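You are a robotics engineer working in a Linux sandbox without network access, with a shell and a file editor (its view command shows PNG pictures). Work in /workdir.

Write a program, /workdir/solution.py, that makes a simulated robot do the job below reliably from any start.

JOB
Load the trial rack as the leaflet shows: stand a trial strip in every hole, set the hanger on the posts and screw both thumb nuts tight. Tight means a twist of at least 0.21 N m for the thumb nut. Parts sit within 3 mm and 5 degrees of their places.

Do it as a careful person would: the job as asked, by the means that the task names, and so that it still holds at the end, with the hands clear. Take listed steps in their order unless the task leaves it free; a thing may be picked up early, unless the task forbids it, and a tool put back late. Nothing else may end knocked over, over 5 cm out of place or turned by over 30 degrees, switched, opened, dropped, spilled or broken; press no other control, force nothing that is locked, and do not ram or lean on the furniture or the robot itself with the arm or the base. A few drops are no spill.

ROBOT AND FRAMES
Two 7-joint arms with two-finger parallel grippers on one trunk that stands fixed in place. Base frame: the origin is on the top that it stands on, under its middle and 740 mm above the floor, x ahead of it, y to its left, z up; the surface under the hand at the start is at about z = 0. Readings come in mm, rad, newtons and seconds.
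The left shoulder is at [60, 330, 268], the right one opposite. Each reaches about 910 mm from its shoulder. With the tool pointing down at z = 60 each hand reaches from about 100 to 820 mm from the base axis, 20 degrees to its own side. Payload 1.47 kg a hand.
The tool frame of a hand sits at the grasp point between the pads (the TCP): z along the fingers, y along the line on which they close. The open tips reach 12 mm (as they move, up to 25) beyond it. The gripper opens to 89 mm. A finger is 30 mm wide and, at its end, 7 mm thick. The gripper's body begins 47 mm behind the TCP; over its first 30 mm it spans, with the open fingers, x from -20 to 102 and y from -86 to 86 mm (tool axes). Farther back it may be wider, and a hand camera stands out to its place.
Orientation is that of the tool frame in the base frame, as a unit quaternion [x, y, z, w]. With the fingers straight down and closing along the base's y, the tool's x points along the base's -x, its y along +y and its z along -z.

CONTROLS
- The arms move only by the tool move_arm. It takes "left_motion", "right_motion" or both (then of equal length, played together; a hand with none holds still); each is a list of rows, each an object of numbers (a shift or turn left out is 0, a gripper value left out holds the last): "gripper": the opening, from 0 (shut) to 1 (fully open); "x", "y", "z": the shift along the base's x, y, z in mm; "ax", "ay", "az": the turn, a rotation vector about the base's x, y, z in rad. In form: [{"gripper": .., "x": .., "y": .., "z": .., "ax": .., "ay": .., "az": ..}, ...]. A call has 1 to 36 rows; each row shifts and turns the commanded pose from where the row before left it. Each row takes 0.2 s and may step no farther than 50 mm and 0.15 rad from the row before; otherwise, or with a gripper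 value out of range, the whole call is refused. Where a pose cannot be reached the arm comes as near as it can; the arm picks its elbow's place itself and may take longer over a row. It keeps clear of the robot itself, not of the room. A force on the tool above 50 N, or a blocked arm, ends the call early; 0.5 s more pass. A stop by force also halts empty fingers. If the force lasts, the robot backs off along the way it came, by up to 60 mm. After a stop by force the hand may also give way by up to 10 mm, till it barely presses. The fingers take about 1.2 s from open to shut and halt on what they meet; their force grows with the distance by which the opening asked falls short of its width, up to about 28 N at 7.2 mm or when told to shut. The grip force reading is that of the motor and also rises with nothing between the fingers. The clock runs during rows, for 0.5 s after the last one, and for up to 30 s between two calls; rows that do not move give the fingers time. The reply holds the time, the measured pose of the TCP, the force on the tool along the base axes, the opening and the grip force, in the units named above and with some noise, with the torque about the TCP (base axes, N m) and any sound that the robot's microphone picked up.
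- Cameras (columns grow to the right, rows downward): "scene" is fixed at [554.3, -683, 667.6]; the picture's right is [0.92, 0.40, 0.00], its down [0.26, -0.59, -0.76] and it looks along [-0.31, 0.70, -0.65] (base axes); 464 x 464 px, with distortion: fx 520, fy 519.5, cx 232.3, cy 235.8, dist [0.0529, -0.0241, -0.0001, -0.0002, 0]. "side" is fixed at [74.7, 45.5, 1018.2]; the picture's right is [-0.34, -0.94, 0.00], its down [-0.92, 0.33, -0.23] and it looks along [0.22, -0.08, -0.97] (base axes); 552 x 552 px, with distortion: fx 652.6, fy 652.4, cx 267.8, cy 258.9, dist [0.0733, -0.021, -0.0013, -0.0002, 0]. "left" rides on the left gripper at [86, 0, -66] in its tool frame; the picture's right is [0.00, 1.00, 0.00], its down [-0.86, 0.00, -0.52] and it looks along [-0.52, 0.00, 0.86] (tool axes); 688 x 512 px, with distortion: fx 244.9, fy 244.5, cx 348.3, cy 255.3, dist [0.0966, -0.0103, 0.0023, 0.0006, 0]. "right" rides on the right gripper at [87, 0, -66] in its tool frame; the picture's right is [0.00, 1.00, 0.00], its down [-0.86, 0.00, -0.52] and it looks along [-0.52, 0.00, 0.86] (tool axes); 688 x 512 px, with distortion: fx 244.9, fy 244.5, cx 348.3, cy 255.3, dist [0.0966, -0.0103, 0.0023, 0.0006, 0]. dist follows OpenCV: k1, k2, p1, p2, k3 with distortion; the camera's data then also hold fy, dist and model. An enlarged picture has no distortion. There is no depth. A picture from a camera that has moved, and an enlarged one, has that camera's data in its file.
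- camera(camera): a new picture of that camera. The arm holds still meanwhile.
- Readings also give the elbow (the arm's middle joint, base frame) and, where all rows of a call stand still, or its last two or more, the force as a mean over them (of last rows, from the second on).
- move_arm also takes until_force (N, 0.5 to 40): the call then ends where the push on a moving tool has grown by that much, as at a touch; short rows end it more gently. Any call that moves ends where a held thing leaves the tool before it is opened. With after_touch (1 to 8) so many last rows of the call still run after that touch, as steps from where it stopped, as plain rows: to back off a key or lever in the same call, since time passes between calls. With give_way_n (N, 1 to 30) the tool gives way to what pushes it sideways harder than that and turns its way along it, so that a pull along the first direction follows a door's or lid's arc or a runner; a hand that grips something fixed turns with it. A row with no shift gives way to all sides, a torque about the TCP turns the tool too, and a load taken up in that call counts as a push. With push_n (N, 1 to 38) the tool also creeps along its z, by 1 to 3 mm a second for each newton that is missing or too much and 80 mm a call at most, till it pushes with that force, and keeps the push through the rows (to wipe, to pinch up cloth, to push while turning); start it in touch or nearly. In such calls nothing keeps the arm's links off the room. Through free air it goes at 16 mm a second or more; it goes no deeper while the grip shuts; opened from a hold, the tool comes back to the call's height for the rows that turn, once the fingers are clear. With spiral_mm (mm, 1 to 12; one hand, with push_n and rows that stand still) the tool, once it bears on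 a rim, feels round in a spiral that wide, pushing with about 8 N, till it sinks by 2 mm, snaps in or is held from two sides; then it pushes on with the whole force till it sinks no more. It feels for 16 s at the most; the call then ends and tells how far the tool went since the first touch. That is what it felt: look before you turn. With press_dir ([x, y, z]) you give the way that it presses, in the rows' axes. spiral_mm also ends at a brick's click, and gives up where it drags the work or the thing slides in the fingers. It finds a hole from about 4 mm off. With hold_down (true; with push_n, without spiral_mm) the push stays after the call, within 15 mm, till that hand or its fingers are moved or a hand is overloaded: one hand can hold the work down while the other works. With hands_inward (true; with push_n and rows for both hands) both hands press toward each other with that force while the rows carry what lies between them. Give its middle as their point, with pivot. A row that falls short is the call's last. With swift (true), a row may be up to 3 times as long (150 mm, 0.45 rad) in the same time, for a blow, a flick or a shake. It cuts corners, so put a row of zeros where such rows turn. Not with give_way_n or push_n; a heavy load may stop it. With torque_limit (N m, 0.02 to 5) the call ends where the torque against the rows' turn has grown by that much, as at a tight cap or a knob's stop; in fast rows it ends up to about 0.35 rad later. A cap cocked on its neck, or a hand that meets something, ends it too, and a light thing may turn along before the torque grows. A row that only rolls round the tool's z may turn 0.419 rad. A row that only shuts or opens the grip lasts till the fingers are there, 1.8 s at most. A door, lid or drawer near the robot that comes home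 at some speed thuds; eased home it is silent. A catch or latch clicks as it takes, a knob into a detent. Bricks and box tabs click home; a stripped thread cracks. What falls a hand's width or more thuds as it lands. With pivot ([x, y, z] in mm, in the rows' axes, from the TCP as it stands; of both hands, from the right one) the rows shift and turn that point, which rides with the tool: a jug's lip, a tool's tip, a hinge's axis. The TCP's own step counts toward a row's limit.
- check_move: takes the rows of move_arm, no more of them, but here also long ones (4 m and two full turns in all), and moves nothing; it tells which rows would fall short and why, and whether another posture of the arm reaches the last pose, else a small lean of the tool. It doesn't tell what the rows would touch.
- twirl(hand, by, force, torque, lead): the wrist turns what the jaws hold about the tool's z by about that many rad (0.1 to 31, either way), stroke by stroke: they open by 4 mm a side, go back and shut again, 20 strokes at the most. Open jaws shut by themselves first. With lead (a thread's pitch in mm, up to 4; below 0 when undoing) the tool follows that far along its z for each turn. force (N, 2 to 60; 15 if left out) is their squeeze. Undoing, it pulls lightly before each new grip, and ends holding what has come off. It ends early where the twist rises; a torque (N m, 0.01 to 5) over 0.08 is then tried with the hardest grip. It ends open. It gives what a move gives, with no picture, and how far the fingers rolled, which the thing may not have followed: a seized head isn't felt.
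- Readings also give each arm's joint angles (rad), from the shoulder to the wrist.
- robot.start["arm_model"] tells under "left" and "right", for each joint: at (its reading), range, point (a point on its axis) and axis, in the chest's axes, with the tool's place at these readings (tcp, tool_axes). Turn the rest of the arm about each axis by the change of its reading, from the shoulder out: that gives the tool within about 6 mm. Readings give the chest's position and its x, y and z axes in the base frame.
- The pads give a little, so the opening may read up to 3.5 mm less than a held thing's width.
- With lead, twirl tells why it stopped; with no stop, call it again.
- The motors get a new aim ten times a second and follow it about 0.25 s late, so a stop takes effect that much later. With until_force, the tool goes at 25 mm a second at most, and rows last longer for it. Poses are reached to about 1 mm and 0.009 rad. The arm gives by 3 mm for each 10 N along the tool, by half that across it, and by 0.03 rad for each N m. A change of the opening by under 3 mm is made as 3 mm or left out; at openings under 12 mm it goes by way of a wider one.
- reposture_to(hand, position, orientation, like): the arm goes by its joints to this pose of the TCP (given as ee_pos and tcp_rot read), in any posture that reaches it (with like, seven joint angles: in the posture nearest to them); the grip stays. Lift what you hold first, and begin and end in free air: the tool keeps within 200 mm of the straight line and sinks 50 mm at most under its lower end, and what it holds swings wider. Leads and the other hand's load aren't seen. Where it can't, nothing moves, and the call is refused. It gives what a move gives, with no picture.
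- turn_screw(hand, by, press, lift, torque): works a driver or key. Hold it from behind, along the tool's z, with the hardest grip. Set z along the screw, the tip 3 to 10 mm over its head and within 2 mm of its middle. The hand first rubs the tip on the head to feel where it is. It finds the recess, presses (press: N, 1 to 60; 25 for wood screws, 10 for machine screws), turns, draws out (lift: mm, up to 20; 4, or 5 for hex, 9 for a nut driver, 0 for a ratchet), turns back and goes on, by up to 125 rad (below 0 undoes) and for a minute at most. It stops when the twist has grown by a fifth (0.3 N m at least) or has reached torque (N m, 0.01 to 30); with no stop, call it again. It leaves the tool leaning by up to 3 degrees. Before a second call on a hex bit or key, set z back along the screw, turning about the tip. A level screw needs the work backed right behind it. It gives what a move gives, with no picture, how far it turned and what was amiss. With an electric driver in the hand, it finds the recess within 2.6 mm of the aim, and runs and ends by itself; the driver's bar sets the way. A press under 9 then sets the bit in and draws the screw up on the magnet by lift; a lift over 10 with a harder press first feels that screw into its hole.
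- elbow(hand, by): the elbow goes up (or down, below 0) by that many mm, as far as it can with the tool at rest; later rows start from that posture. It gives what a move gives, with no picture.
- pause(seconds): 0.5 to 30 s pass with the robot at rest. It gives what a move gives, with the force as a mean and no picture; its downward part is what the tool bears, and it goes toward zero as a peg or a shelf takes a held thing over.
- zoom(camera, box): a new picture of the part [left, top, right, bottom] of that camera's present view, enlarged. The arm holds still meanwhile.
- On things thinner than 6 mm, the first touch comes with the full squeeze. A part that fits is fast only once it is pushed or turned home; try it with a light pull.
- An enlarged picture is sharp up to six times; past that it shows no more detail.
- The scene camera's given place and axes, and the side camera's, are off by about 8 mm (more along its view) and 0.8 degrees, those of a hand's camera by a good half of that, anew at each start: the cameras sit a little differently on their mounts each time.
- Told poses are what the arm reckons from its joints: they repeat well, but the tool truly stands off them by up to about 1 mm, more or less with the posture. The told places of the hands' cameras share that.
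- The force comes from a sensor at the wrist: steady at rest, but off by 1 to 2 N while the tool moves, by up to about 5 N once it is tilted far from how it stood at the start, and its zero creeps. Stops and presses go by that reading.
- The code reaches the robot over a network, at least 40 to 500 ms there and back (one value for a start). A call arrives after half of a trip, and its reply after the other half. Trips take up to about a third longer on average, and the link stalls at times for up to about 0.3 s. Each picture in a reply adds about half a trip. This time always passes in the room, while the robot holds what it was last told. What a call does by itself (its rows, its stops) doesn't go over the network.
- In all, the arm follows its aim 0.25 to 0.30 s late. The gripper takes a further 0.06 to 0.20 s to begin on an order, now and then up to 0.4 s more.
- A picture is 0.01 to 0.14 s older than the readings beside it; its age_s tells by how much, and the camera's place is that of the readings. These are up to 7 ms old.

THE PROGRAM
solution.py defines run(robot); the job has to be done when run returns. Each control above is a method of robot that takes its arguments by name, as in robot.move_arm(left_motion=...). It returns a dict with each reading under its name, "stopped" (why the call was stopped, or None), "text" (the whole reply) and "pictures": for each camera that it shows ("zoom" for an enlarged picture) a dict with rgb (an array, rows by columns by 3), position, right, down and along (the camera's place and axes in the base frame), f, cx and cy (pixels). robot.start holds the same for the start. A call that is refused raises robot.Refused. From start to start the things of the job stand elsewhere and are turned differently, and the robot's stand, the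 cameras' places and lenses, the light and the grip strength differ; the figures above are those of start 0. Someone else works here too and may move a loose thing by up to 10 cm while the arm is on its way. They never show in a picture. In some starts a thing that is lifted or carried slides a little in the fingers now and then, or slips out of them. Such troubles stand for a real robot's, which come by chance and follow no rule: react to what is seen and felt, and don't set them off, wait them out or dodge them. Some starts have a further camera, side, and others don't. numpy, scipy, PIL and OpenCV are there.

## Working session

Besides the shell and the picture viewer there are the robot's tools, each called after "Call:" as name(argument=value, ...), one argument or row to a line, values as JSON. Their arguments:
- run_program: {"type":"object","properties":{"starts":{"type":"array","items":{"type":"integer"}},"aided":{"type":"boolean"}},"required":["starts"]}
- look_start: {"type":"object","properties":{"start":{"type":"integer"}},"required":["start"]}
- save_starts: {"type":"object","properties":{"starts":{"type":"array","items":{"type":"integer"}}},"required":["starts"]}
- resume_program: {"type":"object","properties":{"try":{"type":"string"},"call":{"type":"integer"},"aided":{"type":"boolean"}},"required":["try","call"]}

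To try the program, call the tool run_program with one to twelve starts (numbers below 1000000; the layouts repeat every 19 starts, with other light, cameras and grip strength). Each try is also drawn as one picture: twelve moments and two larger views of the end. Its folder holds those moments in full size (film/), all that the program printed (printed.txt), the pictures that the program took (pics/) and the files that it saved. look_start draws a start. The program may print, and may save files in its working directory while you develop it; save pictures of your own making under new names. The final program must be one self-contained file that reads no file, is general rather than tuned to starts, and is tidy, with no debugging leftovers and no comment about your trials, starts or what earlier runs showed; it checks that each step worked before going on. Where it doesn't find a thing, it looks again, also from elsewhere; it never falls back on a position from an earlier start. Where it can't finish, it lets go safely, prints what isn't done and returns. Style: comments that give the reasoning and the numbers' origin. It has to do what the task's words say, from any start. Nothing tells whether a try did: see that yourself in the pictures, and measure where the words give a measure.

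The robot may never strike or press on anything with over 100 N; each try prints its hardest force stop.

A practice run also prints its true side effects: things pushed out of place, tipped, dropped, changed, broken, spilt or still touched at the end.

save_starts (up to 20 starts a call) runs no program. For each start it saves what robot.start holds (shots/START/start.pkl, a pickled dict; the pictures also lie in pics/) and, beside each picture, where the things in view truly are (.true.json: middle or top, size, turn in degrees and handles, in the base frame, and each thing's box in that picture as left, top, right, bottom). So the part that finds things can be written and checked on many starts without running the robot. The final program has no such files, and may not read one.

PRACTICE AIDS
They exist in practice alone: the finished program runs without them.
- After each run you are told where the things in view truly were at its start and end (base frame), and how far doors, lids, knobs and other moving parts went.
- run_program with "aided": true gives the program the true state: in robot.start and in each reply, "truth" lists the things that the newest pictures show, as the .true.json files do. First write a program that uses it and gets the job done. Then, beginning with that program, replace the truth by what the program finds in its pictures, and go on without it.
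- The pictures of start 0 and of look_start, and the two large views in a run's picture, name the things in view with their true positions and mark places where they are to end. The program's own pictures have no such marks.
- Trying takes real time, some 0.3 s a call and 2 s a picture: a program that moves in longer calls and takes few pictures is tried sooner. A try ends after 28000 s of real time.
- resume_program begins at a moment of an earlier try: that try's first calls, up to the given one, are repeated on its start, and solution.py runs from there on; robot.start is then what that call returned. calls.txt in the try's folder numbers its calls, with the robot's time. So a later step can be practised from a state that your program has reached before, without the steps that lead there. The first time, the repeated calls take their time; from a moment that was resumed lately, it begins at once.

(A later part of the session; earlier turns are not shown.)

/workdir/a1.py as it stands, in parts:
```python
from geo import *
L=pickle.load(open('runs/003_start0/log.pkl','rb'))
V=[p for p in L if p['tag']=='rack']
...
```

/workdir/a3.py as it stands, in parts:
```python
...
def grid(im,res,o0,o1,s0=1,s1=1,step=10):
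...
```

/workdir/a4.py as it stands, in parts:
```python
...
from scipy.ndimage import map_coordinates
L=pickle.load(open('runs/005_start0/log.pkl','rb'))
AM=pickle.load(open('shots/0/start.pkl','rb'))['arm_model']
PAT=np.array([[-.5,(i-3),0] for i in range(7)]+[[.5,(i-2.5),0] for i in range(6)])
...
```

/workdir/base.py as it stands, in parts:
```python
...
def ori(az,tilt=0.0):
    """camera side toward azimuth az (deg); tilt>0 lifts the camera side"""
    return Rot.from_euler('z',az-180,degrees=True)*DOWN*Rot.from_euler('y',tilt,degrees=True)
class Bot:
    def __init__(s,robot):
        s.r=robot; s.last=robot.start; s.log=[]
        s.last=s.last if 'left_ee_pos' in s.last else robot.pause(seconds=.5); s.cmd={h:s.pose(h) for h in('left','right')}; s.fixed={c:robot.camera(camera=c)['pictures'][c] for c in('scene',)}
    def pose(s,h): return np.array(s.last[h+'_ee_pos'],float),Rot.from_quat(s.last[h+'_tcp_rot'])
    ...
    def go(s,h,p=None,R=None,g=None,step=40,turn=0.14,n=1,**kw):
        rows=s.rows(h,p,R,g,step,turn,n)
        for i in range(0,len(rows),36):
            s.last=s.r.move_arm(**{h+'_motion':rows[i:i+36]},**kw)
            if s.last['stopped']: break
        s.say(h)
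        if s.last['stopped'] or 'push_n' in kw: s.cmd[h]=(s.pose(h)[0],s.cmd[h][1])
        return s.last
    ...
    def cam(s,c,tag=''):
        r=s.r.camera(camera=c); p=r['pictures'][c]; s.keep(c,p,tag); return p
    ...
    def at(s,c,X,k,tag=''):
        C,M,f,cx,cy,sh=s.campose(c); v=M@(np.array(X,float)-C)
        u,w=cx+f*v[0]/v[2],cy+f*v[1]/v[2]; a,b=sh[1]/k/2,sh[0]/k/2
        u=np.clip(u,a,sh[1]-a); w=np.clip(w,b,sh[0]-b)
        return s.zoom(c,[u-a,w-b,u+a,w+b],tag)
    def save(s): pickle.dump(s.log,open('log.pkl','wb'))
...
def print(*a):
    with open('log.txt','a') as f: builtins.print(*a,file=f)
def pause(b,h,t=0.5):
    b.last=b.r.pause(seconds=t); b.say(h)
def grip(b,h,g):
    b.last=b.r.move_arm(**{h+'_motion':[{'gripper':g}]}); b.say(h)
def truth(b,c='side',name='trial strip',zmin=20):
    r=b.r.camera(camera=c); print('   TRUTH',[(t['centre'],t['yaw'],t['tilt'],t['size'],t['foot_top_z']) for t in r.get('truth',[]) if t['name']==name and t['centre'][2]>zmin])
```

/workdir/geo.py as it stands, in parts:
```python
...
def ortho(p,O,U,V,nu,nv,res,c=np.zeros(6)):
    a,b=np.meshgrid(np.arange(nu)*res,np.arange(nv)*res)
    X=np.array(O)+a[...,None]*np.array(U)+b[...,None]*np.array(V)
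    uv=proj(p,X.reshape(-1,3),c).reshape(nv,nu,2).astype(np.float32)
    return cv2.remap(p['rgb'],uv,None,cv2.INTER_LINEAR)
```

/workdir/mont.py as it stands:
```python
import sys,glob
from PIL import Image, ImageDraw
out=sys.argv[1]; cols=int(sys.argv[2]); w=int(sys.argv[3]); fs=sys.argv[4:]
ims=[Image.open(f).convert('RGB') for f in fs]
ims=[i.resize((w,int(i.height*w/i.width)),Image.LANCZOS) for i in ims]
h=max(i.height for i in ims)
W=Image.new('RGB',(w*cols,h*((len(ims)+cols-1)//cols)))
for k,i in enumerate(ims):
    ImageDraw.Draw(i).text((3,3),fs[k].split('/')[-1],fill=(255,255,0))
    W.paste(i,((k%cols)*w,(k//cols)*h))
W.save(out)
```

```bash
cd /workdir && sed -n '/^def grid/,/return im/p' a3.py >> geo.py; cat > a6.py <<'EOF'
from geo import *
from PIL import Image
L=pickle.load(open('runs/005_start0/log.pkl','rb')); c=np.r_[0.04,3.33,.5,np.radians([-.15,-.09,0])]
R=[p for p in L if p['tag']=='rack' and p['cam']=='left']
p=R[11]
a=grid(ortho(p,[354.3,-19.2-110,135],[0,1,0],[0,0,-1],880,340,.25,c),.25,-110,135,1,-1)
p=R[9]
b=grid(ortho(p,[354.3,-19.2-110,135],[0,1,0],[0,0,-1],880,340,.25,c),.25,-110,135,1,-1)
L=pickle.load(open('runs/003_start0/log.pkl','rb'))
u=np.array([np.cos(np.radians(77)),np.sin(np.radians(77)),0]); v=np.array([u[1],-u[0],0]); O=np.array([124,-46,0.])
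e=grid(ortho(L[-1],O-40*v+[0,0,150],v,[0,0,-1],320,680,.25,c),.25,-40,150,1,-1)
p=pickle.load(open('shots/0/start.pkl','rb'))['pictures']['scene']
f=grid(ortho(p,O-40*v+[0,0,150],v,[0,0,-1],320,680,.25),.25,-40,150,1,-1)
Image.fromarray(np.hstack([np.vstack([a,b]),e,f])).save('v/m.png')
# table-plane views around the rack, all starts
import json,glob
ims=[]
for s in range(19):
    d=pickle.load(open(f'shots/{s}/start.pkl','rb'))
    th={(t['name'],tuple(t['centre'])) for f in glob.glob(f'shots/{s}/pics/*.true.json') for t in json.load(open(f))['things']}
    m=np.mean([c for n,c in th if n=='trial strip'],0); C=np.array([round((m[0]-350)/50)*50+354.2,round((m[1]+2)/50)*50-19.2,0])
    im=ortho(d['pictures']['side'],C+[330,400,0],[0,-1,0],[-1,0,0],400,330,2.)
    im[::50,::3]=(255,255,0); im[::3,::50]=(255,255,0)
    cv2.putText(im,'%d %d,%d'%(s,C[0],C[1]),(5,320),0,.6,(255,0,0),2); ims.append(im)
ims.append(ims[0]*0)
Image.fromarray(np.vstack([np.hstack(ims[i:i+5]) for i in range(0,20,5)])).save('v/m2.png')
EOF
python3 a6.py
```

```text
(no output)
```

View /workdir/v/m.png

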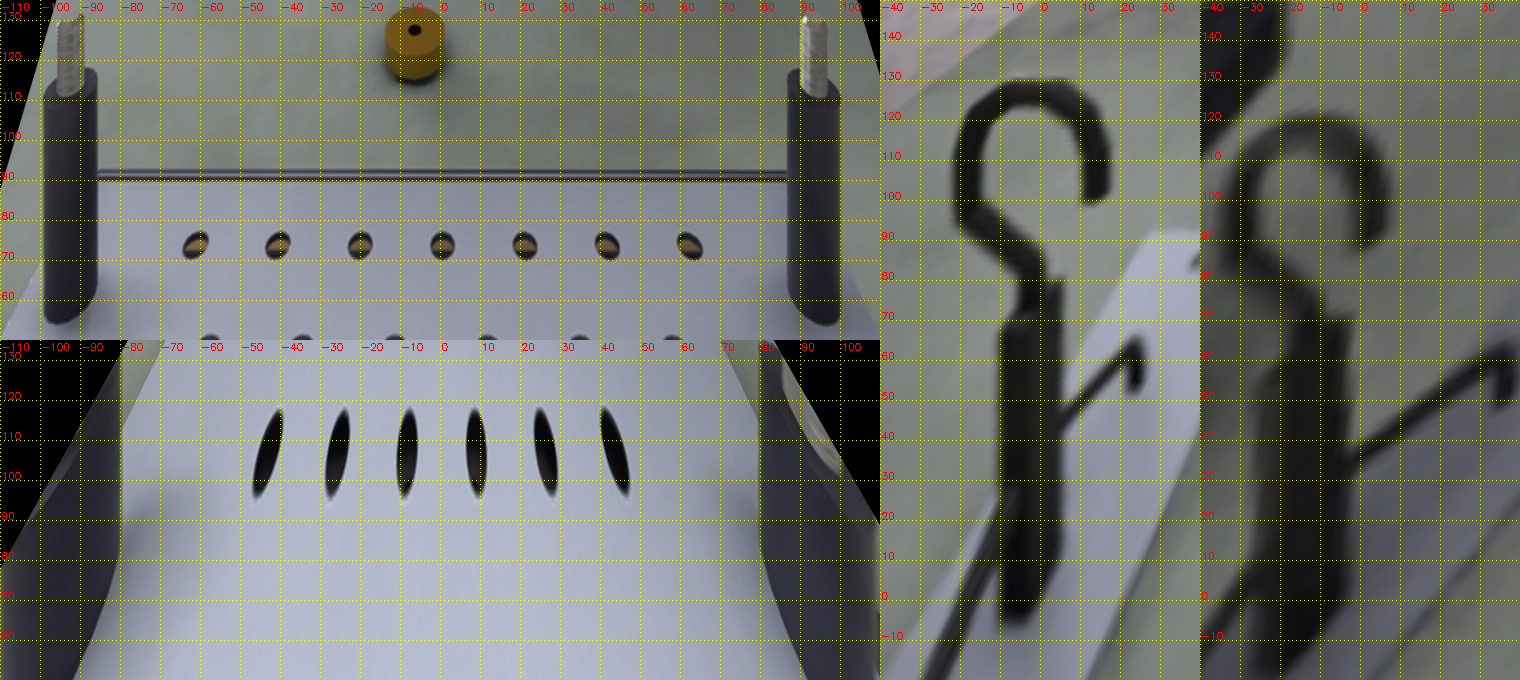

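View /workdir/v/m2.png

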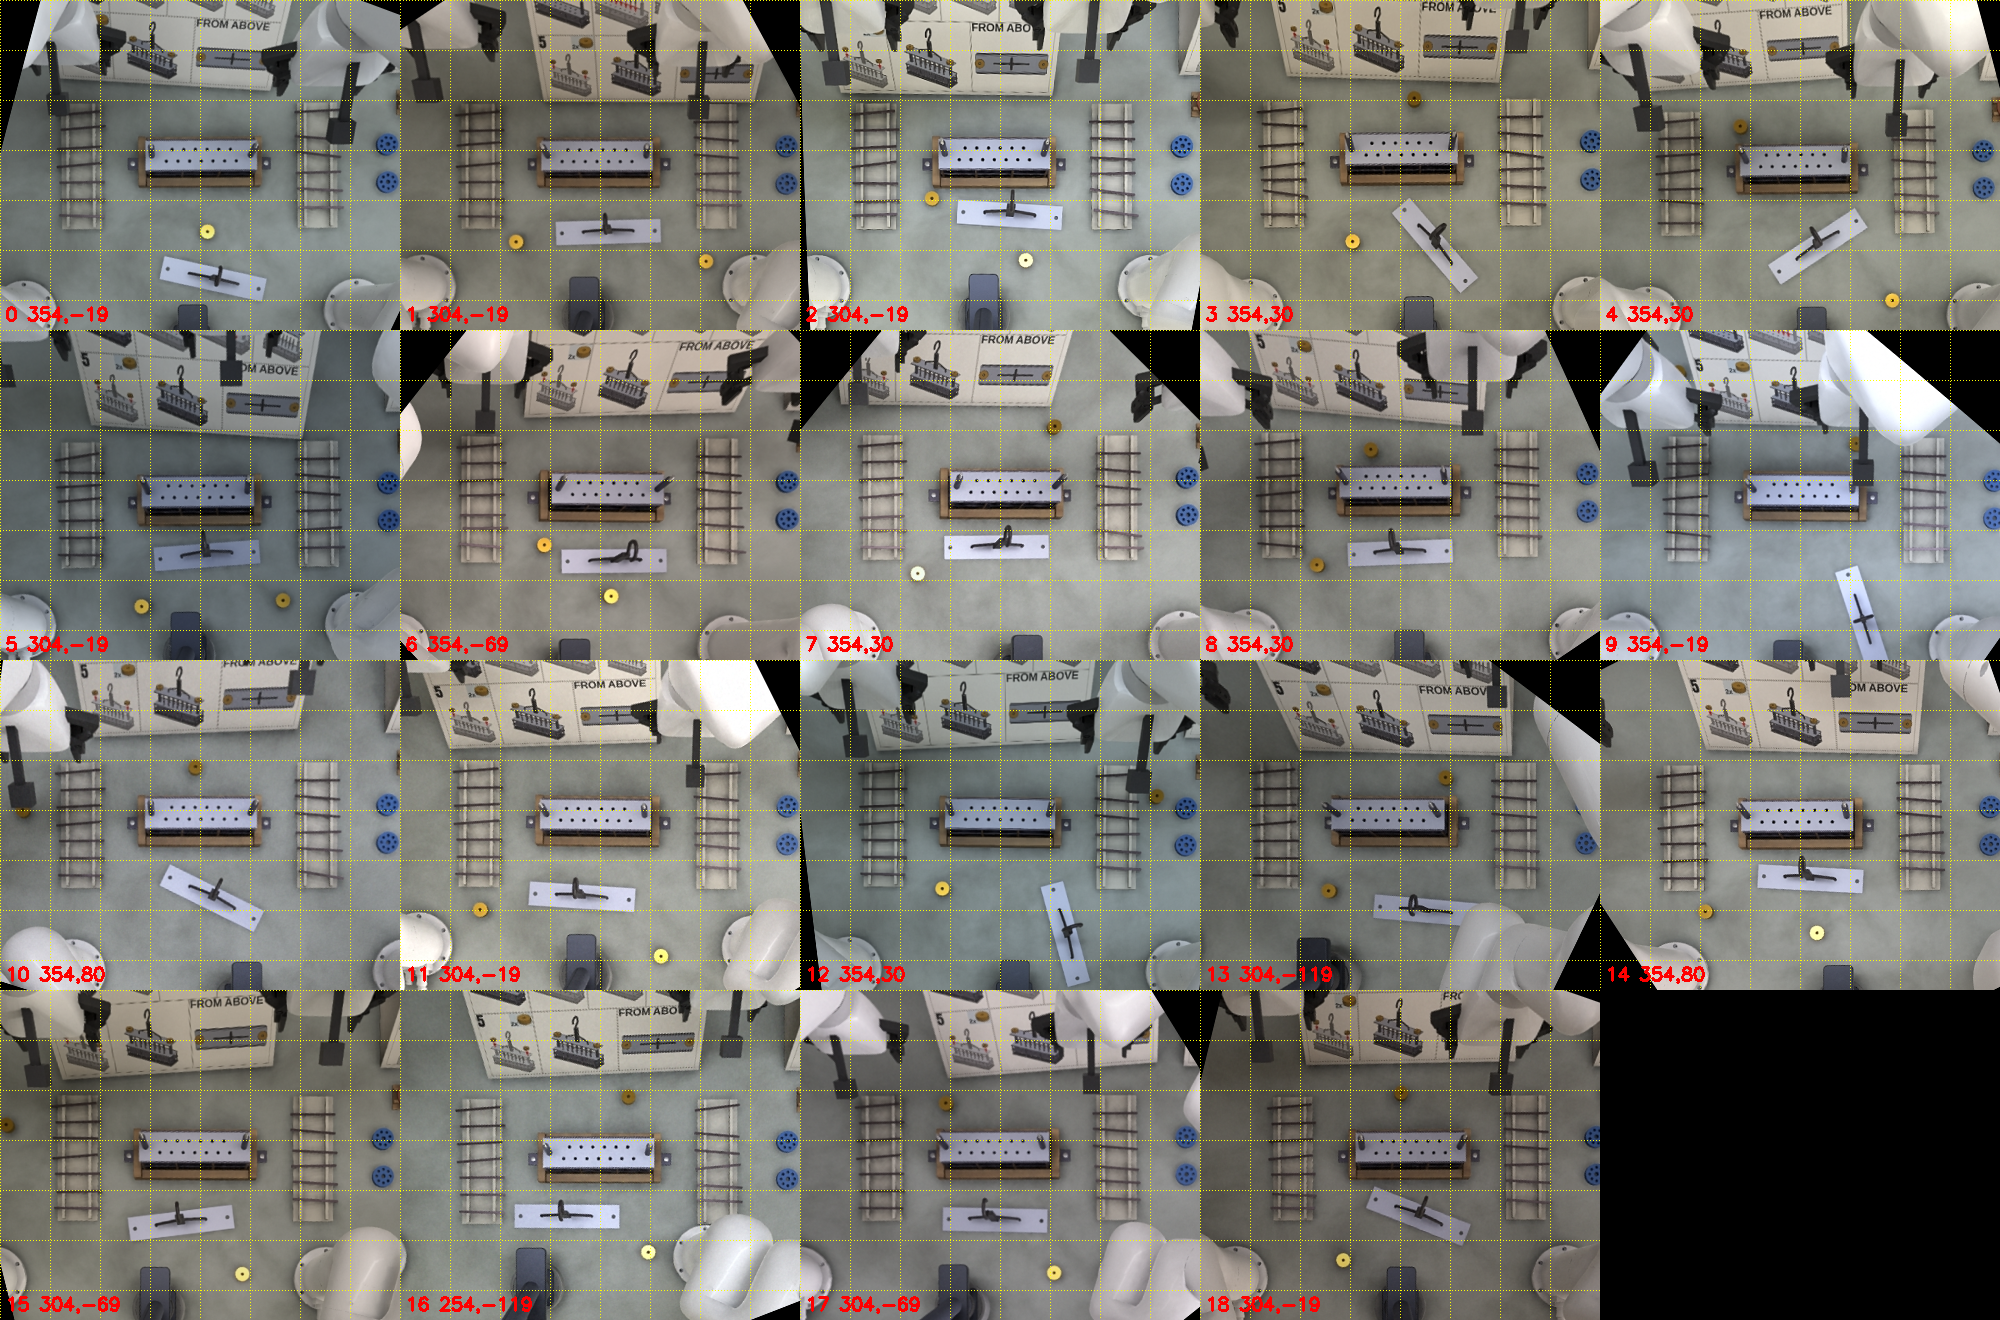

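```bash
cd /workdir && cat >> base.py <<'EOF'
def swing(b,h,p,a0,a1,g=None):
    n=int(np.ceil(abs(a1-a0)/90)); p0=b.cmd[h][0]
    for k in range(1,n+1): b.go(h,p0+(np.array(p)-p0)*k/n,ori(a0+(a1-a0)*k/n),g=g)
def extra(r): print([l for l in r['text'].split('\n') if not l.startswith(('left','right','chest','clock'))])
EOF
cat base.py > solution.py; cat >> solution.py <<'EOF'
def run(robot):
    b=Bot(robot); h='right'
    try:
        C=np.array([354.1,-19.4,60])
        b.go('left',[350,330,300],ori(270))
        swing(b,h,[140,-46,230],180,-13,g=.45)
        b.go(h,[124,-46,180]); b.at(h,[124,-46,20],1.5,'hanger')
        b.go(h,[124,-46,120],step=15)
        b.go(h,[124,-46,88],step=4,until_force=4)
        b.cam(h,'hanger')
        grip(b,h,0); b.at(h,[124,-46,2],1.8,'hanger')
        b.go(h,[124,-46,260],step=25); pause(b,h); truth(b,'scene','rack hanger')
        b.go(h,[260,-30,260])
        swing(b,h,[C[0],C[1],260],-13,180)
        b.go(h,[C[0],C[1],88+134],step=10); b.at(h,C+[0,0,75],1.8,'hanger'); truth(b,'scene','rack hanger')
        b.at(h,C+[0,93,75],6,'hh');b.at(h,C+[0,-93,75],6,'hh')
        b.go(h,np.array([C[0],C[1],88+105])-(b.pose(h)[0]-b.cmd[h][0]),step=1.5,until_force=4);truth(b,'scene','rack hanger')
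        b.at(h,C+[0,93,65],6,'hh');b.at(h,C+[0,-93,65],6,'hh')
    finally: b.save()
EOF
```

```text
(no output)
```

Call:
run_program(
  starts=[0],
  aided=true,
)

```text
start 0: the program ran to its end; ended at 44 s after 28 calls; force stops 0; side effects: trial hanger is still touched; picture: runs/010_start0/film.png
truly, at the start (base frame, mm): trial strip middle [250.0, 213.0, 14.0], turned -92.0 degrees; trial strip middle [282.0, 211.0, 14.0], turned -90.0 degrees; trial strip middle [316.0, 212.0, 14.0], turned -89.0 degrees; trial strip middle [350.0, 218.0, 14.0], turned -85.0 degrees; trial strip middle [384.0, 217.0, 14.0], turned -87.0 degrees; trial strip middle [423.0, 209.0, 14.0], turned -86.0 degrees; trial strip middle [452.0, 220.0, 14.0], turned -85.0 degrees; trial strip middle [264.0, -260.0, 14.0], turned -90.0 degrees; trial strip middle [299.0, -258.0, 14.0], turned -93.0 degrees; trial strip middle [333.0, -255.0, 14.0], turned -89.0 degrees; trial strip middle [368.0, -255.0, 14.0], turned -97.0 degrees; trial strip middle [401.0, -253.0, 14.0], turned -95.0 degrees; trial strip middle [454.0, -253.0, 14.0], turned -87.0 degrees; rack hanger middle [124.0, -46.0, 66.0], turned 77.0 degrees; thumb nut middle [217.0, -35.0, 7.0], turned 67.0 degrees; thumb nut middle [572.0, -225.0, 7.0], turned -130.0 degrees
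truly, at the end (base frame, mm): trial strip middle [250.0, 213.0, 14.0], turned -92.0 degrees; trial strip middle [282.0, 211.0, 14.0], turned -90.0 degrees; trial strip middle [316.0, 212.0, 14.0], turned -89.0 degrees; trial strip middle [350.0, 218.0, 14.0], turned -85.0 degrees; trial strip middle [384.0, 217.0, 14.0], turned -87.0 degrees; trial strip middle [423.0, 209.0, 14.0], turned -86.0 degrees; trial strip middle [452.0, 220.0, 14.0], turned -85.0 degrees; trial strip middle [264.0, -260.0, 14.0], turned -90.0 degrees; trial strip middle [299.0, -258.0, 14.0], turned -93.0 degrees; trial strip middle [333.0, -255.0, 14.0], turned -89.0 degrees; trial strip middle [368.0, -255.0, 14.0], turned -97.0 degrees; trial strip middle [401.0, -253.0, 14.0], turned -95.0 degrees; trial strip middle [454.0, -253.0, 14.0], turned -87.0 degrees; rack hanger middle [355.0, -19.0, 196.0], turned -90.0 degrees; thumb nut middle [217.0, -35.0, 7.0], turned 67.0 degrees; thumb nut middle [572.0, -225.0, 7.0], turned -130.0 degrees
```

```bash
cd /workdir && cat > show.sh <<'EOF'
d=$(ls -d runs/* | tail -1); cat $d/log.txt | sed 's/ q \[[^]]*\]//; s/ stopped.*changed.*/ STOP/' | tr -s ' ' | cut -c1-330; python3 mont.py v/m.png 4 450 $(ls $d/pics/*{zoom,right,left}.png 2>/dev/null| grep -v 000_ | tail -${1:-8})
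EOF
bash show.sh
```

```text
3.8 left [350.2 329.7 300.4] err [ 0.2 -0.3 0.4] [-0.001 -0.001 0. ] F [0.2, -0.2, 0.3] T [0.05, 0.02, -0.01] op 88.8 0.1 
6.5 right [ 287. -114.9 319.6] err [-0.5 0.6 -0.1] [ 0.002 -0.001 -0.003] F [0.1, 0.0, -0.1] T [0.0, 0.01, 0.0] op 40.5 0.1 
9.2 right [212.9 -79.5 274.5] err [-0.8 1.2 -0.3] [-0.002 -0.001 -0.004] F [0.1, 0.0, -0.1] T [-0.01, 0.01, -0.01] op 40.5 0.1 
12.0 right [140. -45.3 229.4] err [-0. 0.7 -0.6] [-0.004 -0.002 0.001] F [0.4, 0.0, -0.1] T [0.01, 0.05, 0.01] op 40.5 0.1 
13.3 right [124. -44.6 179.5] err [ 0. 1.4 -0.5] [-0.006 0.001 0.002] F [0.2, 0.2, 0.0] T [-0.03, 0.03, 0.01] op 40.5 0.1 
15.7 right [124.1 -44.9 119.5] err [ 0.1 1.1 -0.5] [-0.006 0.001 0.002] F [0.3, -0.1, -0.1] T [0.01, 0.04, 0.0] op 40.5 0.1 
18.2 right [123.7 -44.8 87.8] err [-0.3 1.2 -0.2] [-0.006 0.001 0.002] F [-0.1, 0.0, -0.1] T [0.0, -0.02, 0.0] op 40.5 0.1 
20.8 right [123.6 -44.9 87.7] err [-0.4 1.1 -0.3] [-0.004 0. 0.002] F [0.0, -0.5, 0.0] T [-0.03, -0.01, 0.03] op 16.1 27.8 
23.9 right [123.7 -45.2 260.2] err [-0.3 0.8 0.2] [-0.004 0. 0.002] F [0.0, 0.0, -2.5] T [0.01, -0.02, 0.0] op 16.1 28.0 
25.2 right [123.6 -45.1 259.8] err [-0.4 0.9 -0.2] [-0.004 0. 0.002] F [-0.1, 0.0, -2.5] T [-0.01, -0.02, 0.0] op 16.1 27.7 
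 TRUTH [([125.0, -45.0, 238.0], 77.0, 0, [210.0, 48.0, 132.0], [172.0, 304.0])]
27.6 right [260.5 -28.7 259.6] err [ 0.5 1.3 -0.4] [-0.002 0. 0.002] F [0.2, 0.2, -2.3] T [-0.01, 0.01, 0.0] op 16.1 28.0 
30.3 right [291.2 -25.2 260.3] err [-0.2 1.3 0.3] [-0.004 0. 0. ] F [0.1, -0.1, -2.3] T [0.01, 0.01, 0.0] op 16.1 27.8 
33.1 right [323.1 -21.3 259.4] err [ 0.4 1.6 -0.6] [-0.003 -0.001 -0.002] F [0.1, 0.1, -2.6] T [-0.02, 0.01, 0.01] op 16.1 27.2 
35.8 right [354.3 -18. 260. ] err [0.2 1.4 0. ] [-0.002 0. -0.002] F [0.0, -0.2, -2.6] T [0.02, 0.0, 0.0] op 16.1 27.5 
37.6 right [354.3 -18.3 221.7] err [ 0.2 1.1 -0.3] [-0.002 0. -0.004] F [-0.1, -0.2, -2.5] T [0.03, -0.03, 0.01] op 16.1 28.6 
 TRUTH [([354.0, -19.0, 201.0], -90.0, 0, [210.0, 48.0, 132.0], [134.0, 267.0])]
42.2 right [354.6 -18.3 217.2] err [ 0.7 2.2 23.9] [-0.002 0. -0.002] F [0.3, 0.0, -2.5] T [0.0, 0.03, 0.01] op 16.1 27.6 STOP
 TRUTH [([355.0, -19.0, 196.0], -90.0, 0, [210.0, 48.0, 132.0], [129.0, 262.0])]
```

View /workdir/v/m.png

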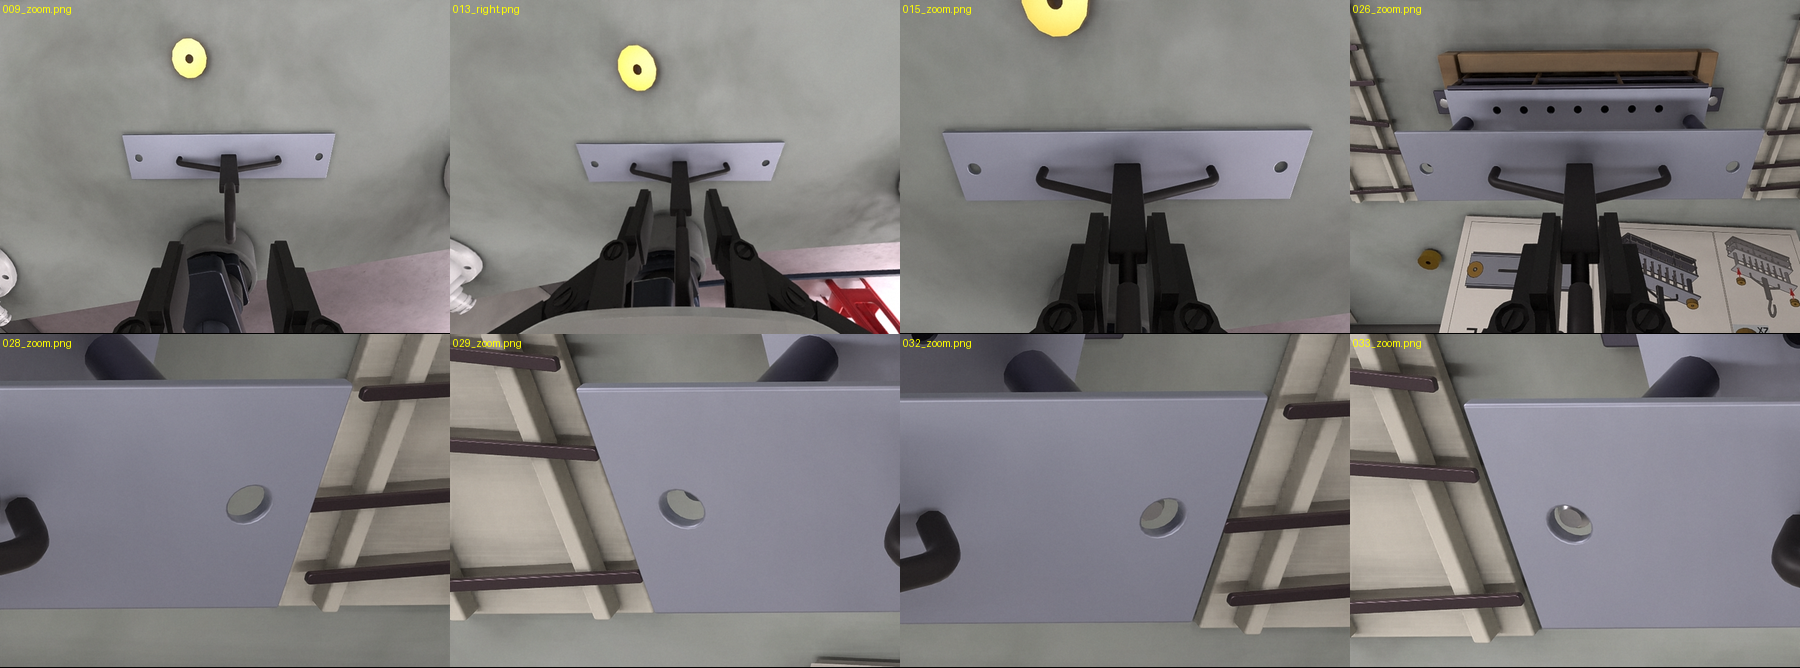

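```bash
cd /workdir && cat base.py > solution.py; cat >> solution.py <<'EOF'
def run(robot):
    b=Bot(robot); h='right'
    try:
        C=np.array([354.1,-19.4,60])
        b.cmd[h]=(np.array([353.9,-20.5,217.2]),ori(180))
        say=b.say; b.say=lambda h:None; good=None
        for o in [(0,-1),(0,-2),(0,-3),(-1,-3),(-1,-2),(-1,-1),(-1,0),(-2,-1),(-2,-2),(1,-2),(1,-1)]:
            T=np.array([C[0]+o[0],C[1]+o[1],0])
            b.go(h,b.cmd[h][0]*[1,1,0]+[0,0,221]); b.go(h,T+[0,0,222])
            r=b.go(h,T+[0,0,210],step=1.5,until_force=4); print(o,b.pose(h)[0],r[h+'_ft_force'],bool(r['stopped']))
            b.cmd[h]=(T+[0,0,b.cmd[h][0][2]],ori(180))
            if not r['stopped']: good=T
        b.say=say
        b.go(h,b.cmd[h][0]*[1,1,0]+[0,0,221]); b.go(h,good+[0,0,222])
        b.go(h,good+[0,0,192],step=1.5,until_force=4);truth(b,'scene','rack hanger')
        if b.pose(h)[0][2]>205: return
        grip(b,h,.4); b.at(h,C+[0,0,55],1.8,'hanger'); b.at(h,C+[0,93,65],6,'hh'); b.go(h,b.cmd[h][0]+[0,0,100],step=20);truth(b,'scene','rack hanger')
        swing(b,h,[217,-35,300],180,-90,g=.55)
        b.go(h,[217,-35,70]); b.go(h,[217,-35.8,27],step=10); grip(b,h,0); b.at(h,[217,-35,14],5,'nut')
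        b.go(h,[217,-35,180]); b.go(h,[260,-130,180]); b.go(h,[354,-113,180]); b.at(h,[354,-112,140],5,'nut')
        b.go(h,np.array([354,-112.4,161])-(b.pose(h)[0]-b.cmd[h][0]),step=8); b.at(h,[354,-112,140],5,'nut'); truth(b,'scene','thumb nut')
    finally: b.save()
EOF
```

```text
(no output)
```

Call:
resume_program(
  try="010_start0",
  call=28,
  aided=true,
)

```text
start 0: the program ran to its end; ended at 132 s after 57 calls; force stops 0; side effects: trial nut is still touched; picture: runs/011_start0/film.png
truly, at the start (base frame, mm): trial strip middle [250.0, 213.0, 14.0], turned -92.0 degrees; trial strip middle [282.0, 211.0, 14.0], turned -90.0 degrees; trial strip middle [316.0, 212.0, 14.0], turned -89.0 degrees; trial strip middle [350.0, 218.0, 14.0], turned -85.0 degrees; trial strip middle [384.0, 217.0, 14.0], turned -87.0 degrees; trial strip middle [423.0, 209.0, 14.0], turned -86.0 degrees; trial strip middle [452.0, 220.0, 14.0], turned -85.0 degrees; trial strip middle [264.0, -260.0, 14.0], turned -90.0 degrees; trial strip middle [299.0, -258.0, 14.0], turned -93.0 degrees; trial strip middle [333.0, -255.0, 14.0], turned -89.0 degrees; trial strip middle [368.0, -255.0, 14.0], turned -97.0 degrees; trial strip middle [401.0, -253.0, 14.0], turned -95.0 degrees; trial strip middle [454.0, -253.0, 14.0], turned -87.0 degrees; rack hanger middle [124.0, -46.0, 66.0], turned 77.0 degrees; thumb nut middle [217.0, -35.0, 7.0], turned 67.0 degrees; thumb nut middle [572.0, -225.0, 7.0], turned -130.0 degrees
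truly, at the end (base frame, mm): trial strip middle [250.0, 213.0, 14.0], turned -92.0 degrees; trial strip middle [282.0, 211.0, 14.0], turned -90.0 degrees; trial strip middle [316.0, 212.0, 14.0], turned -89.0 degrees; trial strip middle [350.0, 218.0, 14.0], turned -85.0 degrees; trial strip middle [384.0, 217.0, 14.0], turned -87.0 degrees; trial strip middle [423.0, 209.0, 14.0], turned -86.0 degrees; trial strip middle [452.0, 220.0, 14.0], turned -85.0 degrees; trial strip middle [264.0, -260.0, 14.0], turned -90.0 degrees; trial strip middle [299.0, -258.0, 14.0], turned -93.0 degrees; trial strip middle [333.0, -255.0, 14.0], turned -89.0 degrees; trial strip middle [368.0, -255.0, 14.0], turned -97.0 degrees; trial strip middle [401.0, -253.0, 14.0], turned -95.0 degrees; trial strip middle [454.0, -253.0, 14.0], turned -87.0 degrees; rack hanger middle [354.0, -19.0, 178.0], turned -90.0 degrees; thumb nut middle [355.0, -114.0, 141.0], turned 67.0 degrees; thumb nut middle [572.0, -225.0, 7.0], turned -130.0 degrees
```

```bash
cd /workdir && bash show.sh
```

```text
(0, -1) [354.4 -18. 217. ] [0.1, -0.2, -2.4] True
(0, -2) [354.7 -19.5 210. ] [-0.1, 0.1, -2.5] False
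(0, -3) [354.6 -20.4 210.3] [0.0, -0.1, -2.3] False
(-1, -3) [353.6 -20. 210.6] [0.3, 0.2, -2.4] False
(-1, -2) [353.6 -19.3 210.1] [0.0, -0.1, -2.4] False
(-1, -1) [353.6 -17.9 217.4] [0.4, 0.0, -2.1] True
(-1, 0) [353.5 -17.2 217.5] [0.1, 0.1, -2.3] True
(-2, -1) [352.8 -17.9 217.3] [0.1, -0.1, -2.2] True
(-2, -2) [352.5 -19. 216.9] [0.1, -0.1, -2.4] True
(1, -2) [355.3 -18.9 216.9] [0.0, -0.3, -2.1] True
(1, -1) [355.3 -18.2 217.3] [0.2, -0.2, -2.3] True
95.6 right [355.1 -18.2 221. ] err [0. 2.2 0. ] [-0.002 0. -0.004] F [0.3, 0.0, -2.5] T [0.01, 0.03, 0.0] op 16.1 27.9 
96.7 right [353.2 -18.9 222. ] err [0.1 2.5 0. ] [-0.002 0. -0.004] F [0.0, 0.0, -2.4] T [0.0, -0.01, 0.02] op 16.1 27.6 
101.2 right [353.7 -19.1 199.2] err [0.6 2.3 7.2] [-0.002 0. -0.004] F [0.0, -0.3, -2.1] T [0.05, -0.02, 0.01] op 16.1 27.8 STOP
 TRUTH [([354.0, -19.0, 178.0], -90.0, 0, [210.0, 48.0, 132.0], [112.0, 244.0])]
103.3 right [353.9 -18.9 199.4] err [0.2 0.2 0.2] [-0.002 0. -0.004] F [-0.1, -0.2, -0.1] T [0.03, -0.02, 0.01] op 35.6 0.1 
106.4 right [353.4 -19. 299.4] err [-0.3 0.1 0.2] [ 0. 0. -0.004] F [0.3, -0.2, -0.1] T [0.02, 0.05, -0.01] op 35.6 0.0 
 TRUTH [([354.0, -19.0, 178.0], -90.0, 0, [210.0, 48.0, 132.0], [112.0, 244.0])]
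110.3 right [307.6 -23.6 298.6] err [-0.5 0.8 -0.9] [-0.003 -0. -0. ] F [0.0, -0.2, 0.0] T [0.03, 0.0, 0.01] op 48.3 0.0 
113.6 right [261.6 -28.6 299.5] err [-1. 1.1 -0.2] [-0.006 0.002 -0.002] F [0.1, -0.1, 0.0] T [0.01, 0.03, 0.01] op 48.3 0.2 
116.9 right [217.4 -33.7 299. ] err [ 0.4 1.3 -1. ] [-0.003 -0. -0. ] F [0.2, -0.1, 0.0] T [0.0, 0.04, 0.01] op 48.3 0.1 
119.1 right [215.8 -33.6 69.8] err [-1.2 1.4 -0.2] [-0.006 0.003 0.003] F [0.1, 0.3, -0.1] T [-0.02, 0.0, 0.02] op 48.3 0.1 
121.1 right [216.6 -34.2 26.5] err [-0.4 1.6 -0.5] [-0.004 0.001 0.003] F [0.2, -0.1, 0.0] T [0.01, 0.02, 0.02] op 48.3 0.1 
123.0 right [217. -34.5 26.6] err [ 0. 1.3 -0.4] [0.001 0.001 0.003] F [0.2, 0.1, 0.1] T [0.03, 0.03, 0.01] op 26.0 27.9 
125.3 right [216.4 -33.9 179.1] err [-0.6 1.1 -0.9] [0.001 0.004 0.003] F [0.2, 0.1, -0.6] T [0.0, 0.04, 0.0] op 26.0 27.3 
126.8 right [ 259.5 -129.1 178.9] err [-0.5 0.9 -1.1] [0.001 0.001 0.003] F [0.1, -0.1, -0.4] T [0.01, 0.01, 0.01] op 26.0 28.1 
128.4 right [ 353.6 -111.3 180. ] err [-0.4 1.7 0. ] [0.001 0.004 0.003] F [0.0, 0.1, -0.3] T [-0.01, -0.01, 0.01] op 26.0 27.7 
130.5 right [ 353.9 -113.3 159.9] err [-0.5 0.8 -1.1] [0.001 0.004 0.003] F [0.1, -0.1, -0.7] T [0.02, 0.02, 0.01] op 26.0 28.0 
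 TRUTH [([355.0, -114.0, 141.0], 67.0, 0, [28.0, 28.0, 14.0], [134.0, 148.0])]
```

```bash
cd /workdir && tail -2 runs/011_start0/calls.txt; cat base.py > solution.py; cat >> solution.py <<'EOF'
def run(robot):
    b=Bot(robot); h='right'
    try:
        C=np.array([353.3,-111.8,60])
        b.cmd[h]=(b.cmd[h][0],ori(-90))
        say=b.say; b.say=lambda h:None; good=None
        for o in [(1,0),(-1,0),(0,1),(0,-1),(2,0),(-2,0),(0,2),(0,-2),(0,0)]:
            T=np.array([C[0]+o[0],C[1]+o[1],0])
            b.go(h,b.cmd[h][0]*[1,1,0]+[0,0,160]); b.go(h,T+[0,0,159])
            r=b.go(h,T+[0,0,135],step=1.5,until_force=4); print(o,b.pose(h)[0],r[h+'_ft_force'],bool(r['stopped']))
            b.cmd[h]=(T+[0,0,b.cmd[h][0][2]],ori(-90))
        b.say=say
        truth(b,'scene','thumb nut'); b.at(h,[354,-112,140],5,'nut'); b.at('scene',[354,-112,130],6,'nut')
        for k in range(4):
            b.last=r=robot.twirl(hand=h,by=[6,31,31,31][k],lead=1.0,torque=0.3); b.say(h); extra(r)
            truth(b,'scene','thumb nut'); b.at(h,[354,-112,130],4,'nut')
            if r['stopped']: break
        b.at('scene',[354,-112,130],6,'nut')
    finally: b.save()
EOF
```

```text
84 130.8 s zoom
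85 131.4 s camera
```

Call:
resume_program(
  try="011_start0",
  call=85,
  aided=true,
)

```text
start 0: the program ran to its end; ended at 262 s after 38 calls; force stops 0; side effects: none; picture: runs/012_start0/film.png
truly, at the start (base frame, mm): trial strip middle [250.0, 213.0, 14.0], turned -92.0 degrees; trial strip middle [282.0, 211.0, 14.0], turned -90.0 degrees; trial strip middle [316.0, 212.0, 14.0], turned -89.0 degrees; trial strip middle [350.0, 218.0, 14.0], turned -85.0 degrees; trial strip middle [384.0, 217.0, 14.0], turned -87.0 degrees; trial strip middle [423.0, 209.0, 14.0], turned -86.0 degrees; trial strip middle [452.0, 220.0, 14.0], turned -85.0 degrees; trial strip middle [264.0, -260.0, 14.0], turned -90.0 degrees; trial strip middle [299.0, -258.0, 14.0], turned -93.0 degrees; trial strip middle [333.0, -255.0, 14.0], turned -89.0 degrees; trial strip middle [368.0, -255.0, 14.0], turned -97.0 degrees; trial strip middle [401.0, -253.0, 14.0], turned -95.0 degrees; trial strip middle [454.0, -253.0, 14.0], turned -87.0 degrees; rack hanger middle [124.0, -46.0, 66.0], turned 77.0 degrees; thumb nut middle [217.0, -35.0, 7.0], turned 67.0 degrees; thumb nut middle [572.0, -225.0, 7.0], turned -130.0 degrees
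truly, at the end (base frame, mm): trial strip middle [250.0, 213.0, 14.0], turned -92.0 degrees; trial strip middle [282.0, 211.0, 14.0], turned -90.0 degrees; trial strip middle [316.0, 212.0, 14.0], turned -89.0 degrees; trial strip middle [350.0, 218.0, 14.0], turned -85.0 degrees; trial strip middle [384.0, 217.0, 14.0], turned -87.0 degrees; trial strip middle [423.0, 209.0, 14.0], turned -86.0 degrees; trial strip middle [452.0, 220.0, 14.0], turned -85.0 degrees; trial strip middle [264.0, -260.0, 14.0], turned -90.0 degrees; trial strip middle [299.0, -258.0, 14.0], turned -93.0 degrees; trial strip middle [333.0, -255.0, 14.0], turned -89.0 degrees; trial strip middle [368.0, -255.0, 14.0], turned -97.0 degrees; trial strip middle [401.0, -253.0, 14.0], turned -95.0 degrees; trial strip middle [454.0, -253.0, 14.0], turned -87.0 degrees; rack hanger middle [354.0, -21.0, 178.0], turned -90.0 degrees; thumb nut middle [354.0, -113.0, 125.0], turned 174.0 degrees; thumb nut middle [572.0, -225.0, 7.0], turned -130.0 degrees
```

```bash
cd /workdir && bash show.sh
```

```text
(1, 0) [ 354.2 -111.9 147.4] [-0.3, -0.2, 0.4] True
(-1, 0) [ 353. -112. 147.4] [1.4, -0.1, -0.1] True
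(0, 1) [ 353.6 -110.6 149.2] [-0.1, -1.2, -0.7] True
(0, -1) [ 353.1 -112.1 146.9] [1.5, 1.1, -0.1] True
(2, 0) [ 355.3 -111.8 155.9] [-0.2, -0.1, 0.3] True
(-2, 0) [ 351.5 -111.6 155.9] [-0.2, -0.1, 0.1] True
(0, 2) [ 353.1 -109.4 155.9] [0.1, 0.1, 0.5] True
(0, -2) [ 353.6 -113.2 146.7] [1.3, 0.3, -0.1] True
(0, 0) [ 352.9 -111.5 155.7] [0.1, -0.1, 0.4] True
 TRUTH [([354.0, -112.0, 137.0], 68.0, 1, [28.0, 28.0, 14.0], [130.0, 144.0])]
206.0 right [ 353.1 -112. 155.4] err [-0.2 -0.2 -0.3] [0.003 0.003 0.281] F [-0.1, -0.4, 0.3] T [0.05, -0.02, 0.01] op 39.1 0.2 {'fingers rolled': 6.004, 'strokes': 3}
['fingers rolled: 6.004', 'strokes: 3']
 TRUTH [([354.0, -113.0, 127.0], 84.0, 0, [28.0, 28.0, 14.0], [120.0, 134.0])]
259.5 right [ 354.9 -112.7 156.5] err [ 1.6 -0.9 0.8] [-0.005 -0.005 1.848] F [0.2, -0.3, 0.1] T [0.05, 0.04, 0.02] op 0.0 22.6 the grip shut on nothing {'fingers rolled': 10.996, 'strokes': 5}
['fingers rolled: 10.996', 'strokes: 5', 'stopped: the grip shut on nothing']
 TRUTH [([354.0, -113.0, 125.0], 174.0, 0, [28.0, 28.0, 14.0], [118.0, 132.0])]
```

View /workdir/v/m.png

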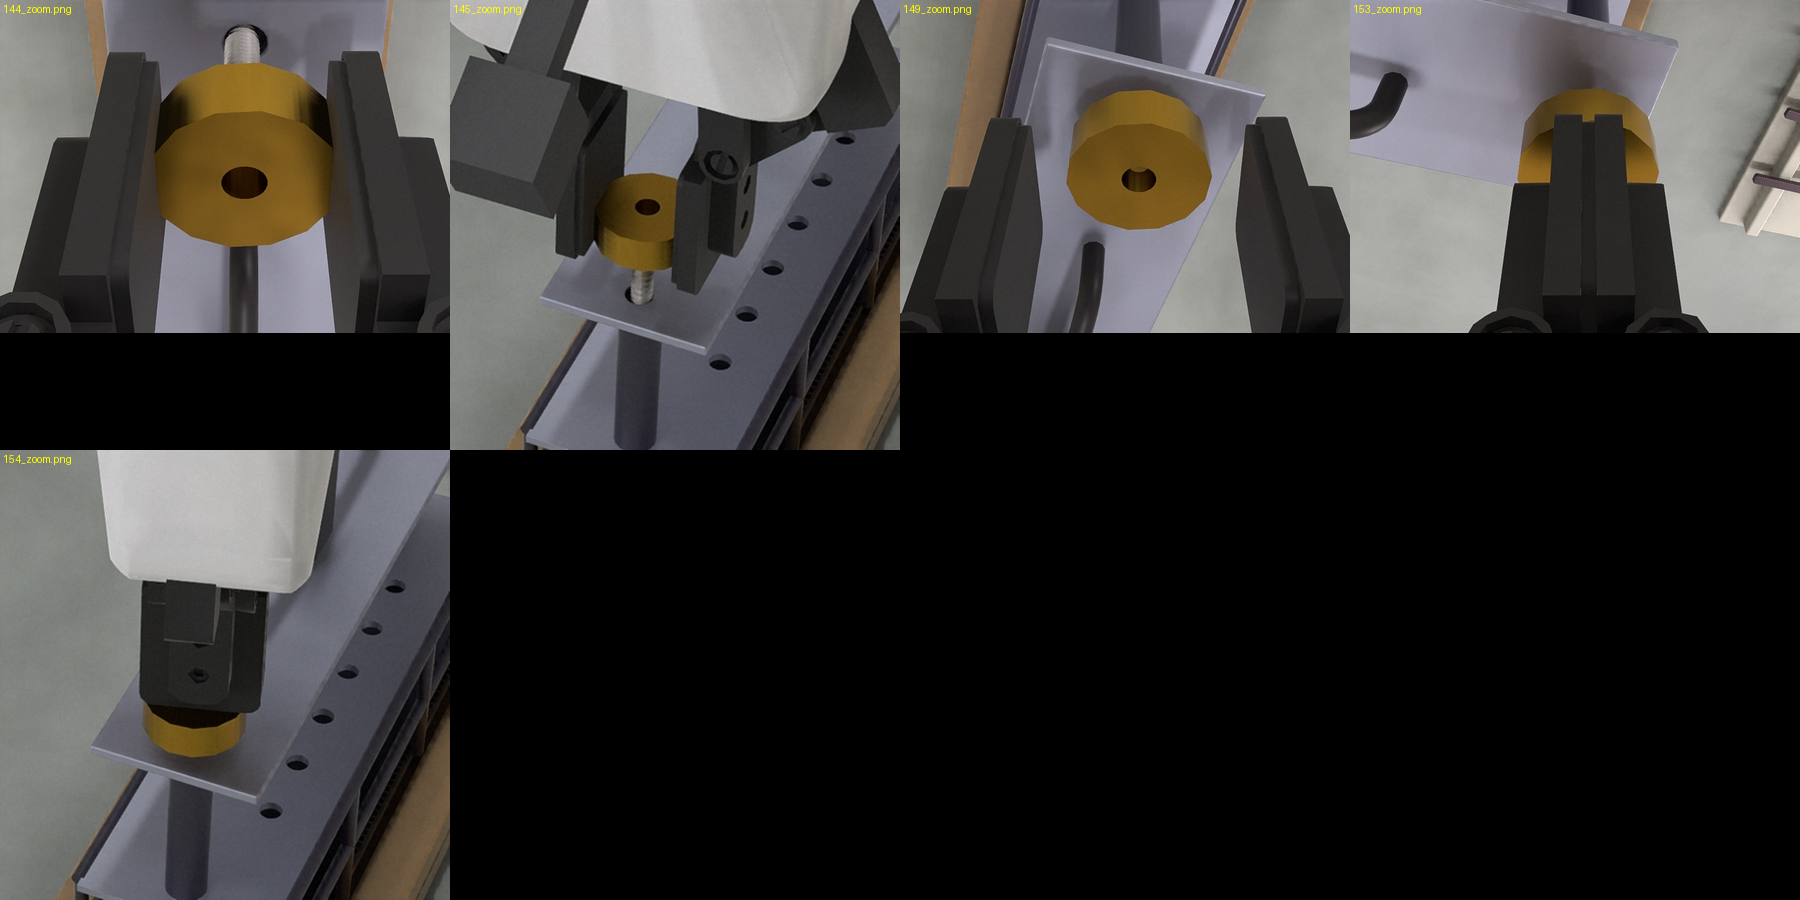

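```bash
cd /workdir && cat base.py > solution.py; cat >> solution.py <<'EOF'
def run(robot):
    b=Bot(robot); h='right'
    try:
        T=np.array([354.0,-112.6,0])
        b.cmd[h]=(b.cmd[h][0],ori(-90))
        b.go(h,T+[0,0,135],step=1.5,until_force=4)
        z=b.pose(h)[0][2]; az=-90
        def roll(a,dz=0,per=.4,pre=[],**kw):
            n=int(np.ceil(abs(a)/per)); b.last=robot.move_arm(right_motion=pre+[{'az':a/n}]*n,**kw)
            L=b.last; x=b.pose(h)[1].apply([1,0,0]); A=np.degrees(np.arctan2(x[1],x[0]))
            if a<0: print(L['clock'],L[h+'_ee_pos'],'az %.1f'%A,L[h+'_ft_force'],L[h+'_wrist_torque'],L[h+'_opening'],L['stopped'] or '',[(t['centre'],t['yaw']) for t in L['truth'] if t['name']=='thumb nut'][:1],[l for l in L['text'].split('\n') if not l.startswith(('left','right','chest','clock','stopped'))])
            return A
        az=roll(np.radians(-35))
        for k in range(18):
            dz=-1.2 if k%3==2 else 0
            az=roll(np.radians(45-az),pre=[{'gripper':.42},{'z':dz}])
            az=roll(np.radians(-170),pre=[{'gripper':0}],per=.4 if k<11 else .08,torque_limit=.1)
            if b.last['stopped']: break
        truth(b,'scene','thumb nut'); b.at(h,[354,-112,130],4,'nut')
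        for k in range(16):
            roll(-.03)
            if abs(b.last[h+'_wrist_torque'][2])>0.7: break
        truth(b,'scene','thumb nut')
        grip(b,h,.42)
        b.at('scene',[354,-112,130],6,'nut')
    finally: b.save()
EOF
```

```text
(no output)
```

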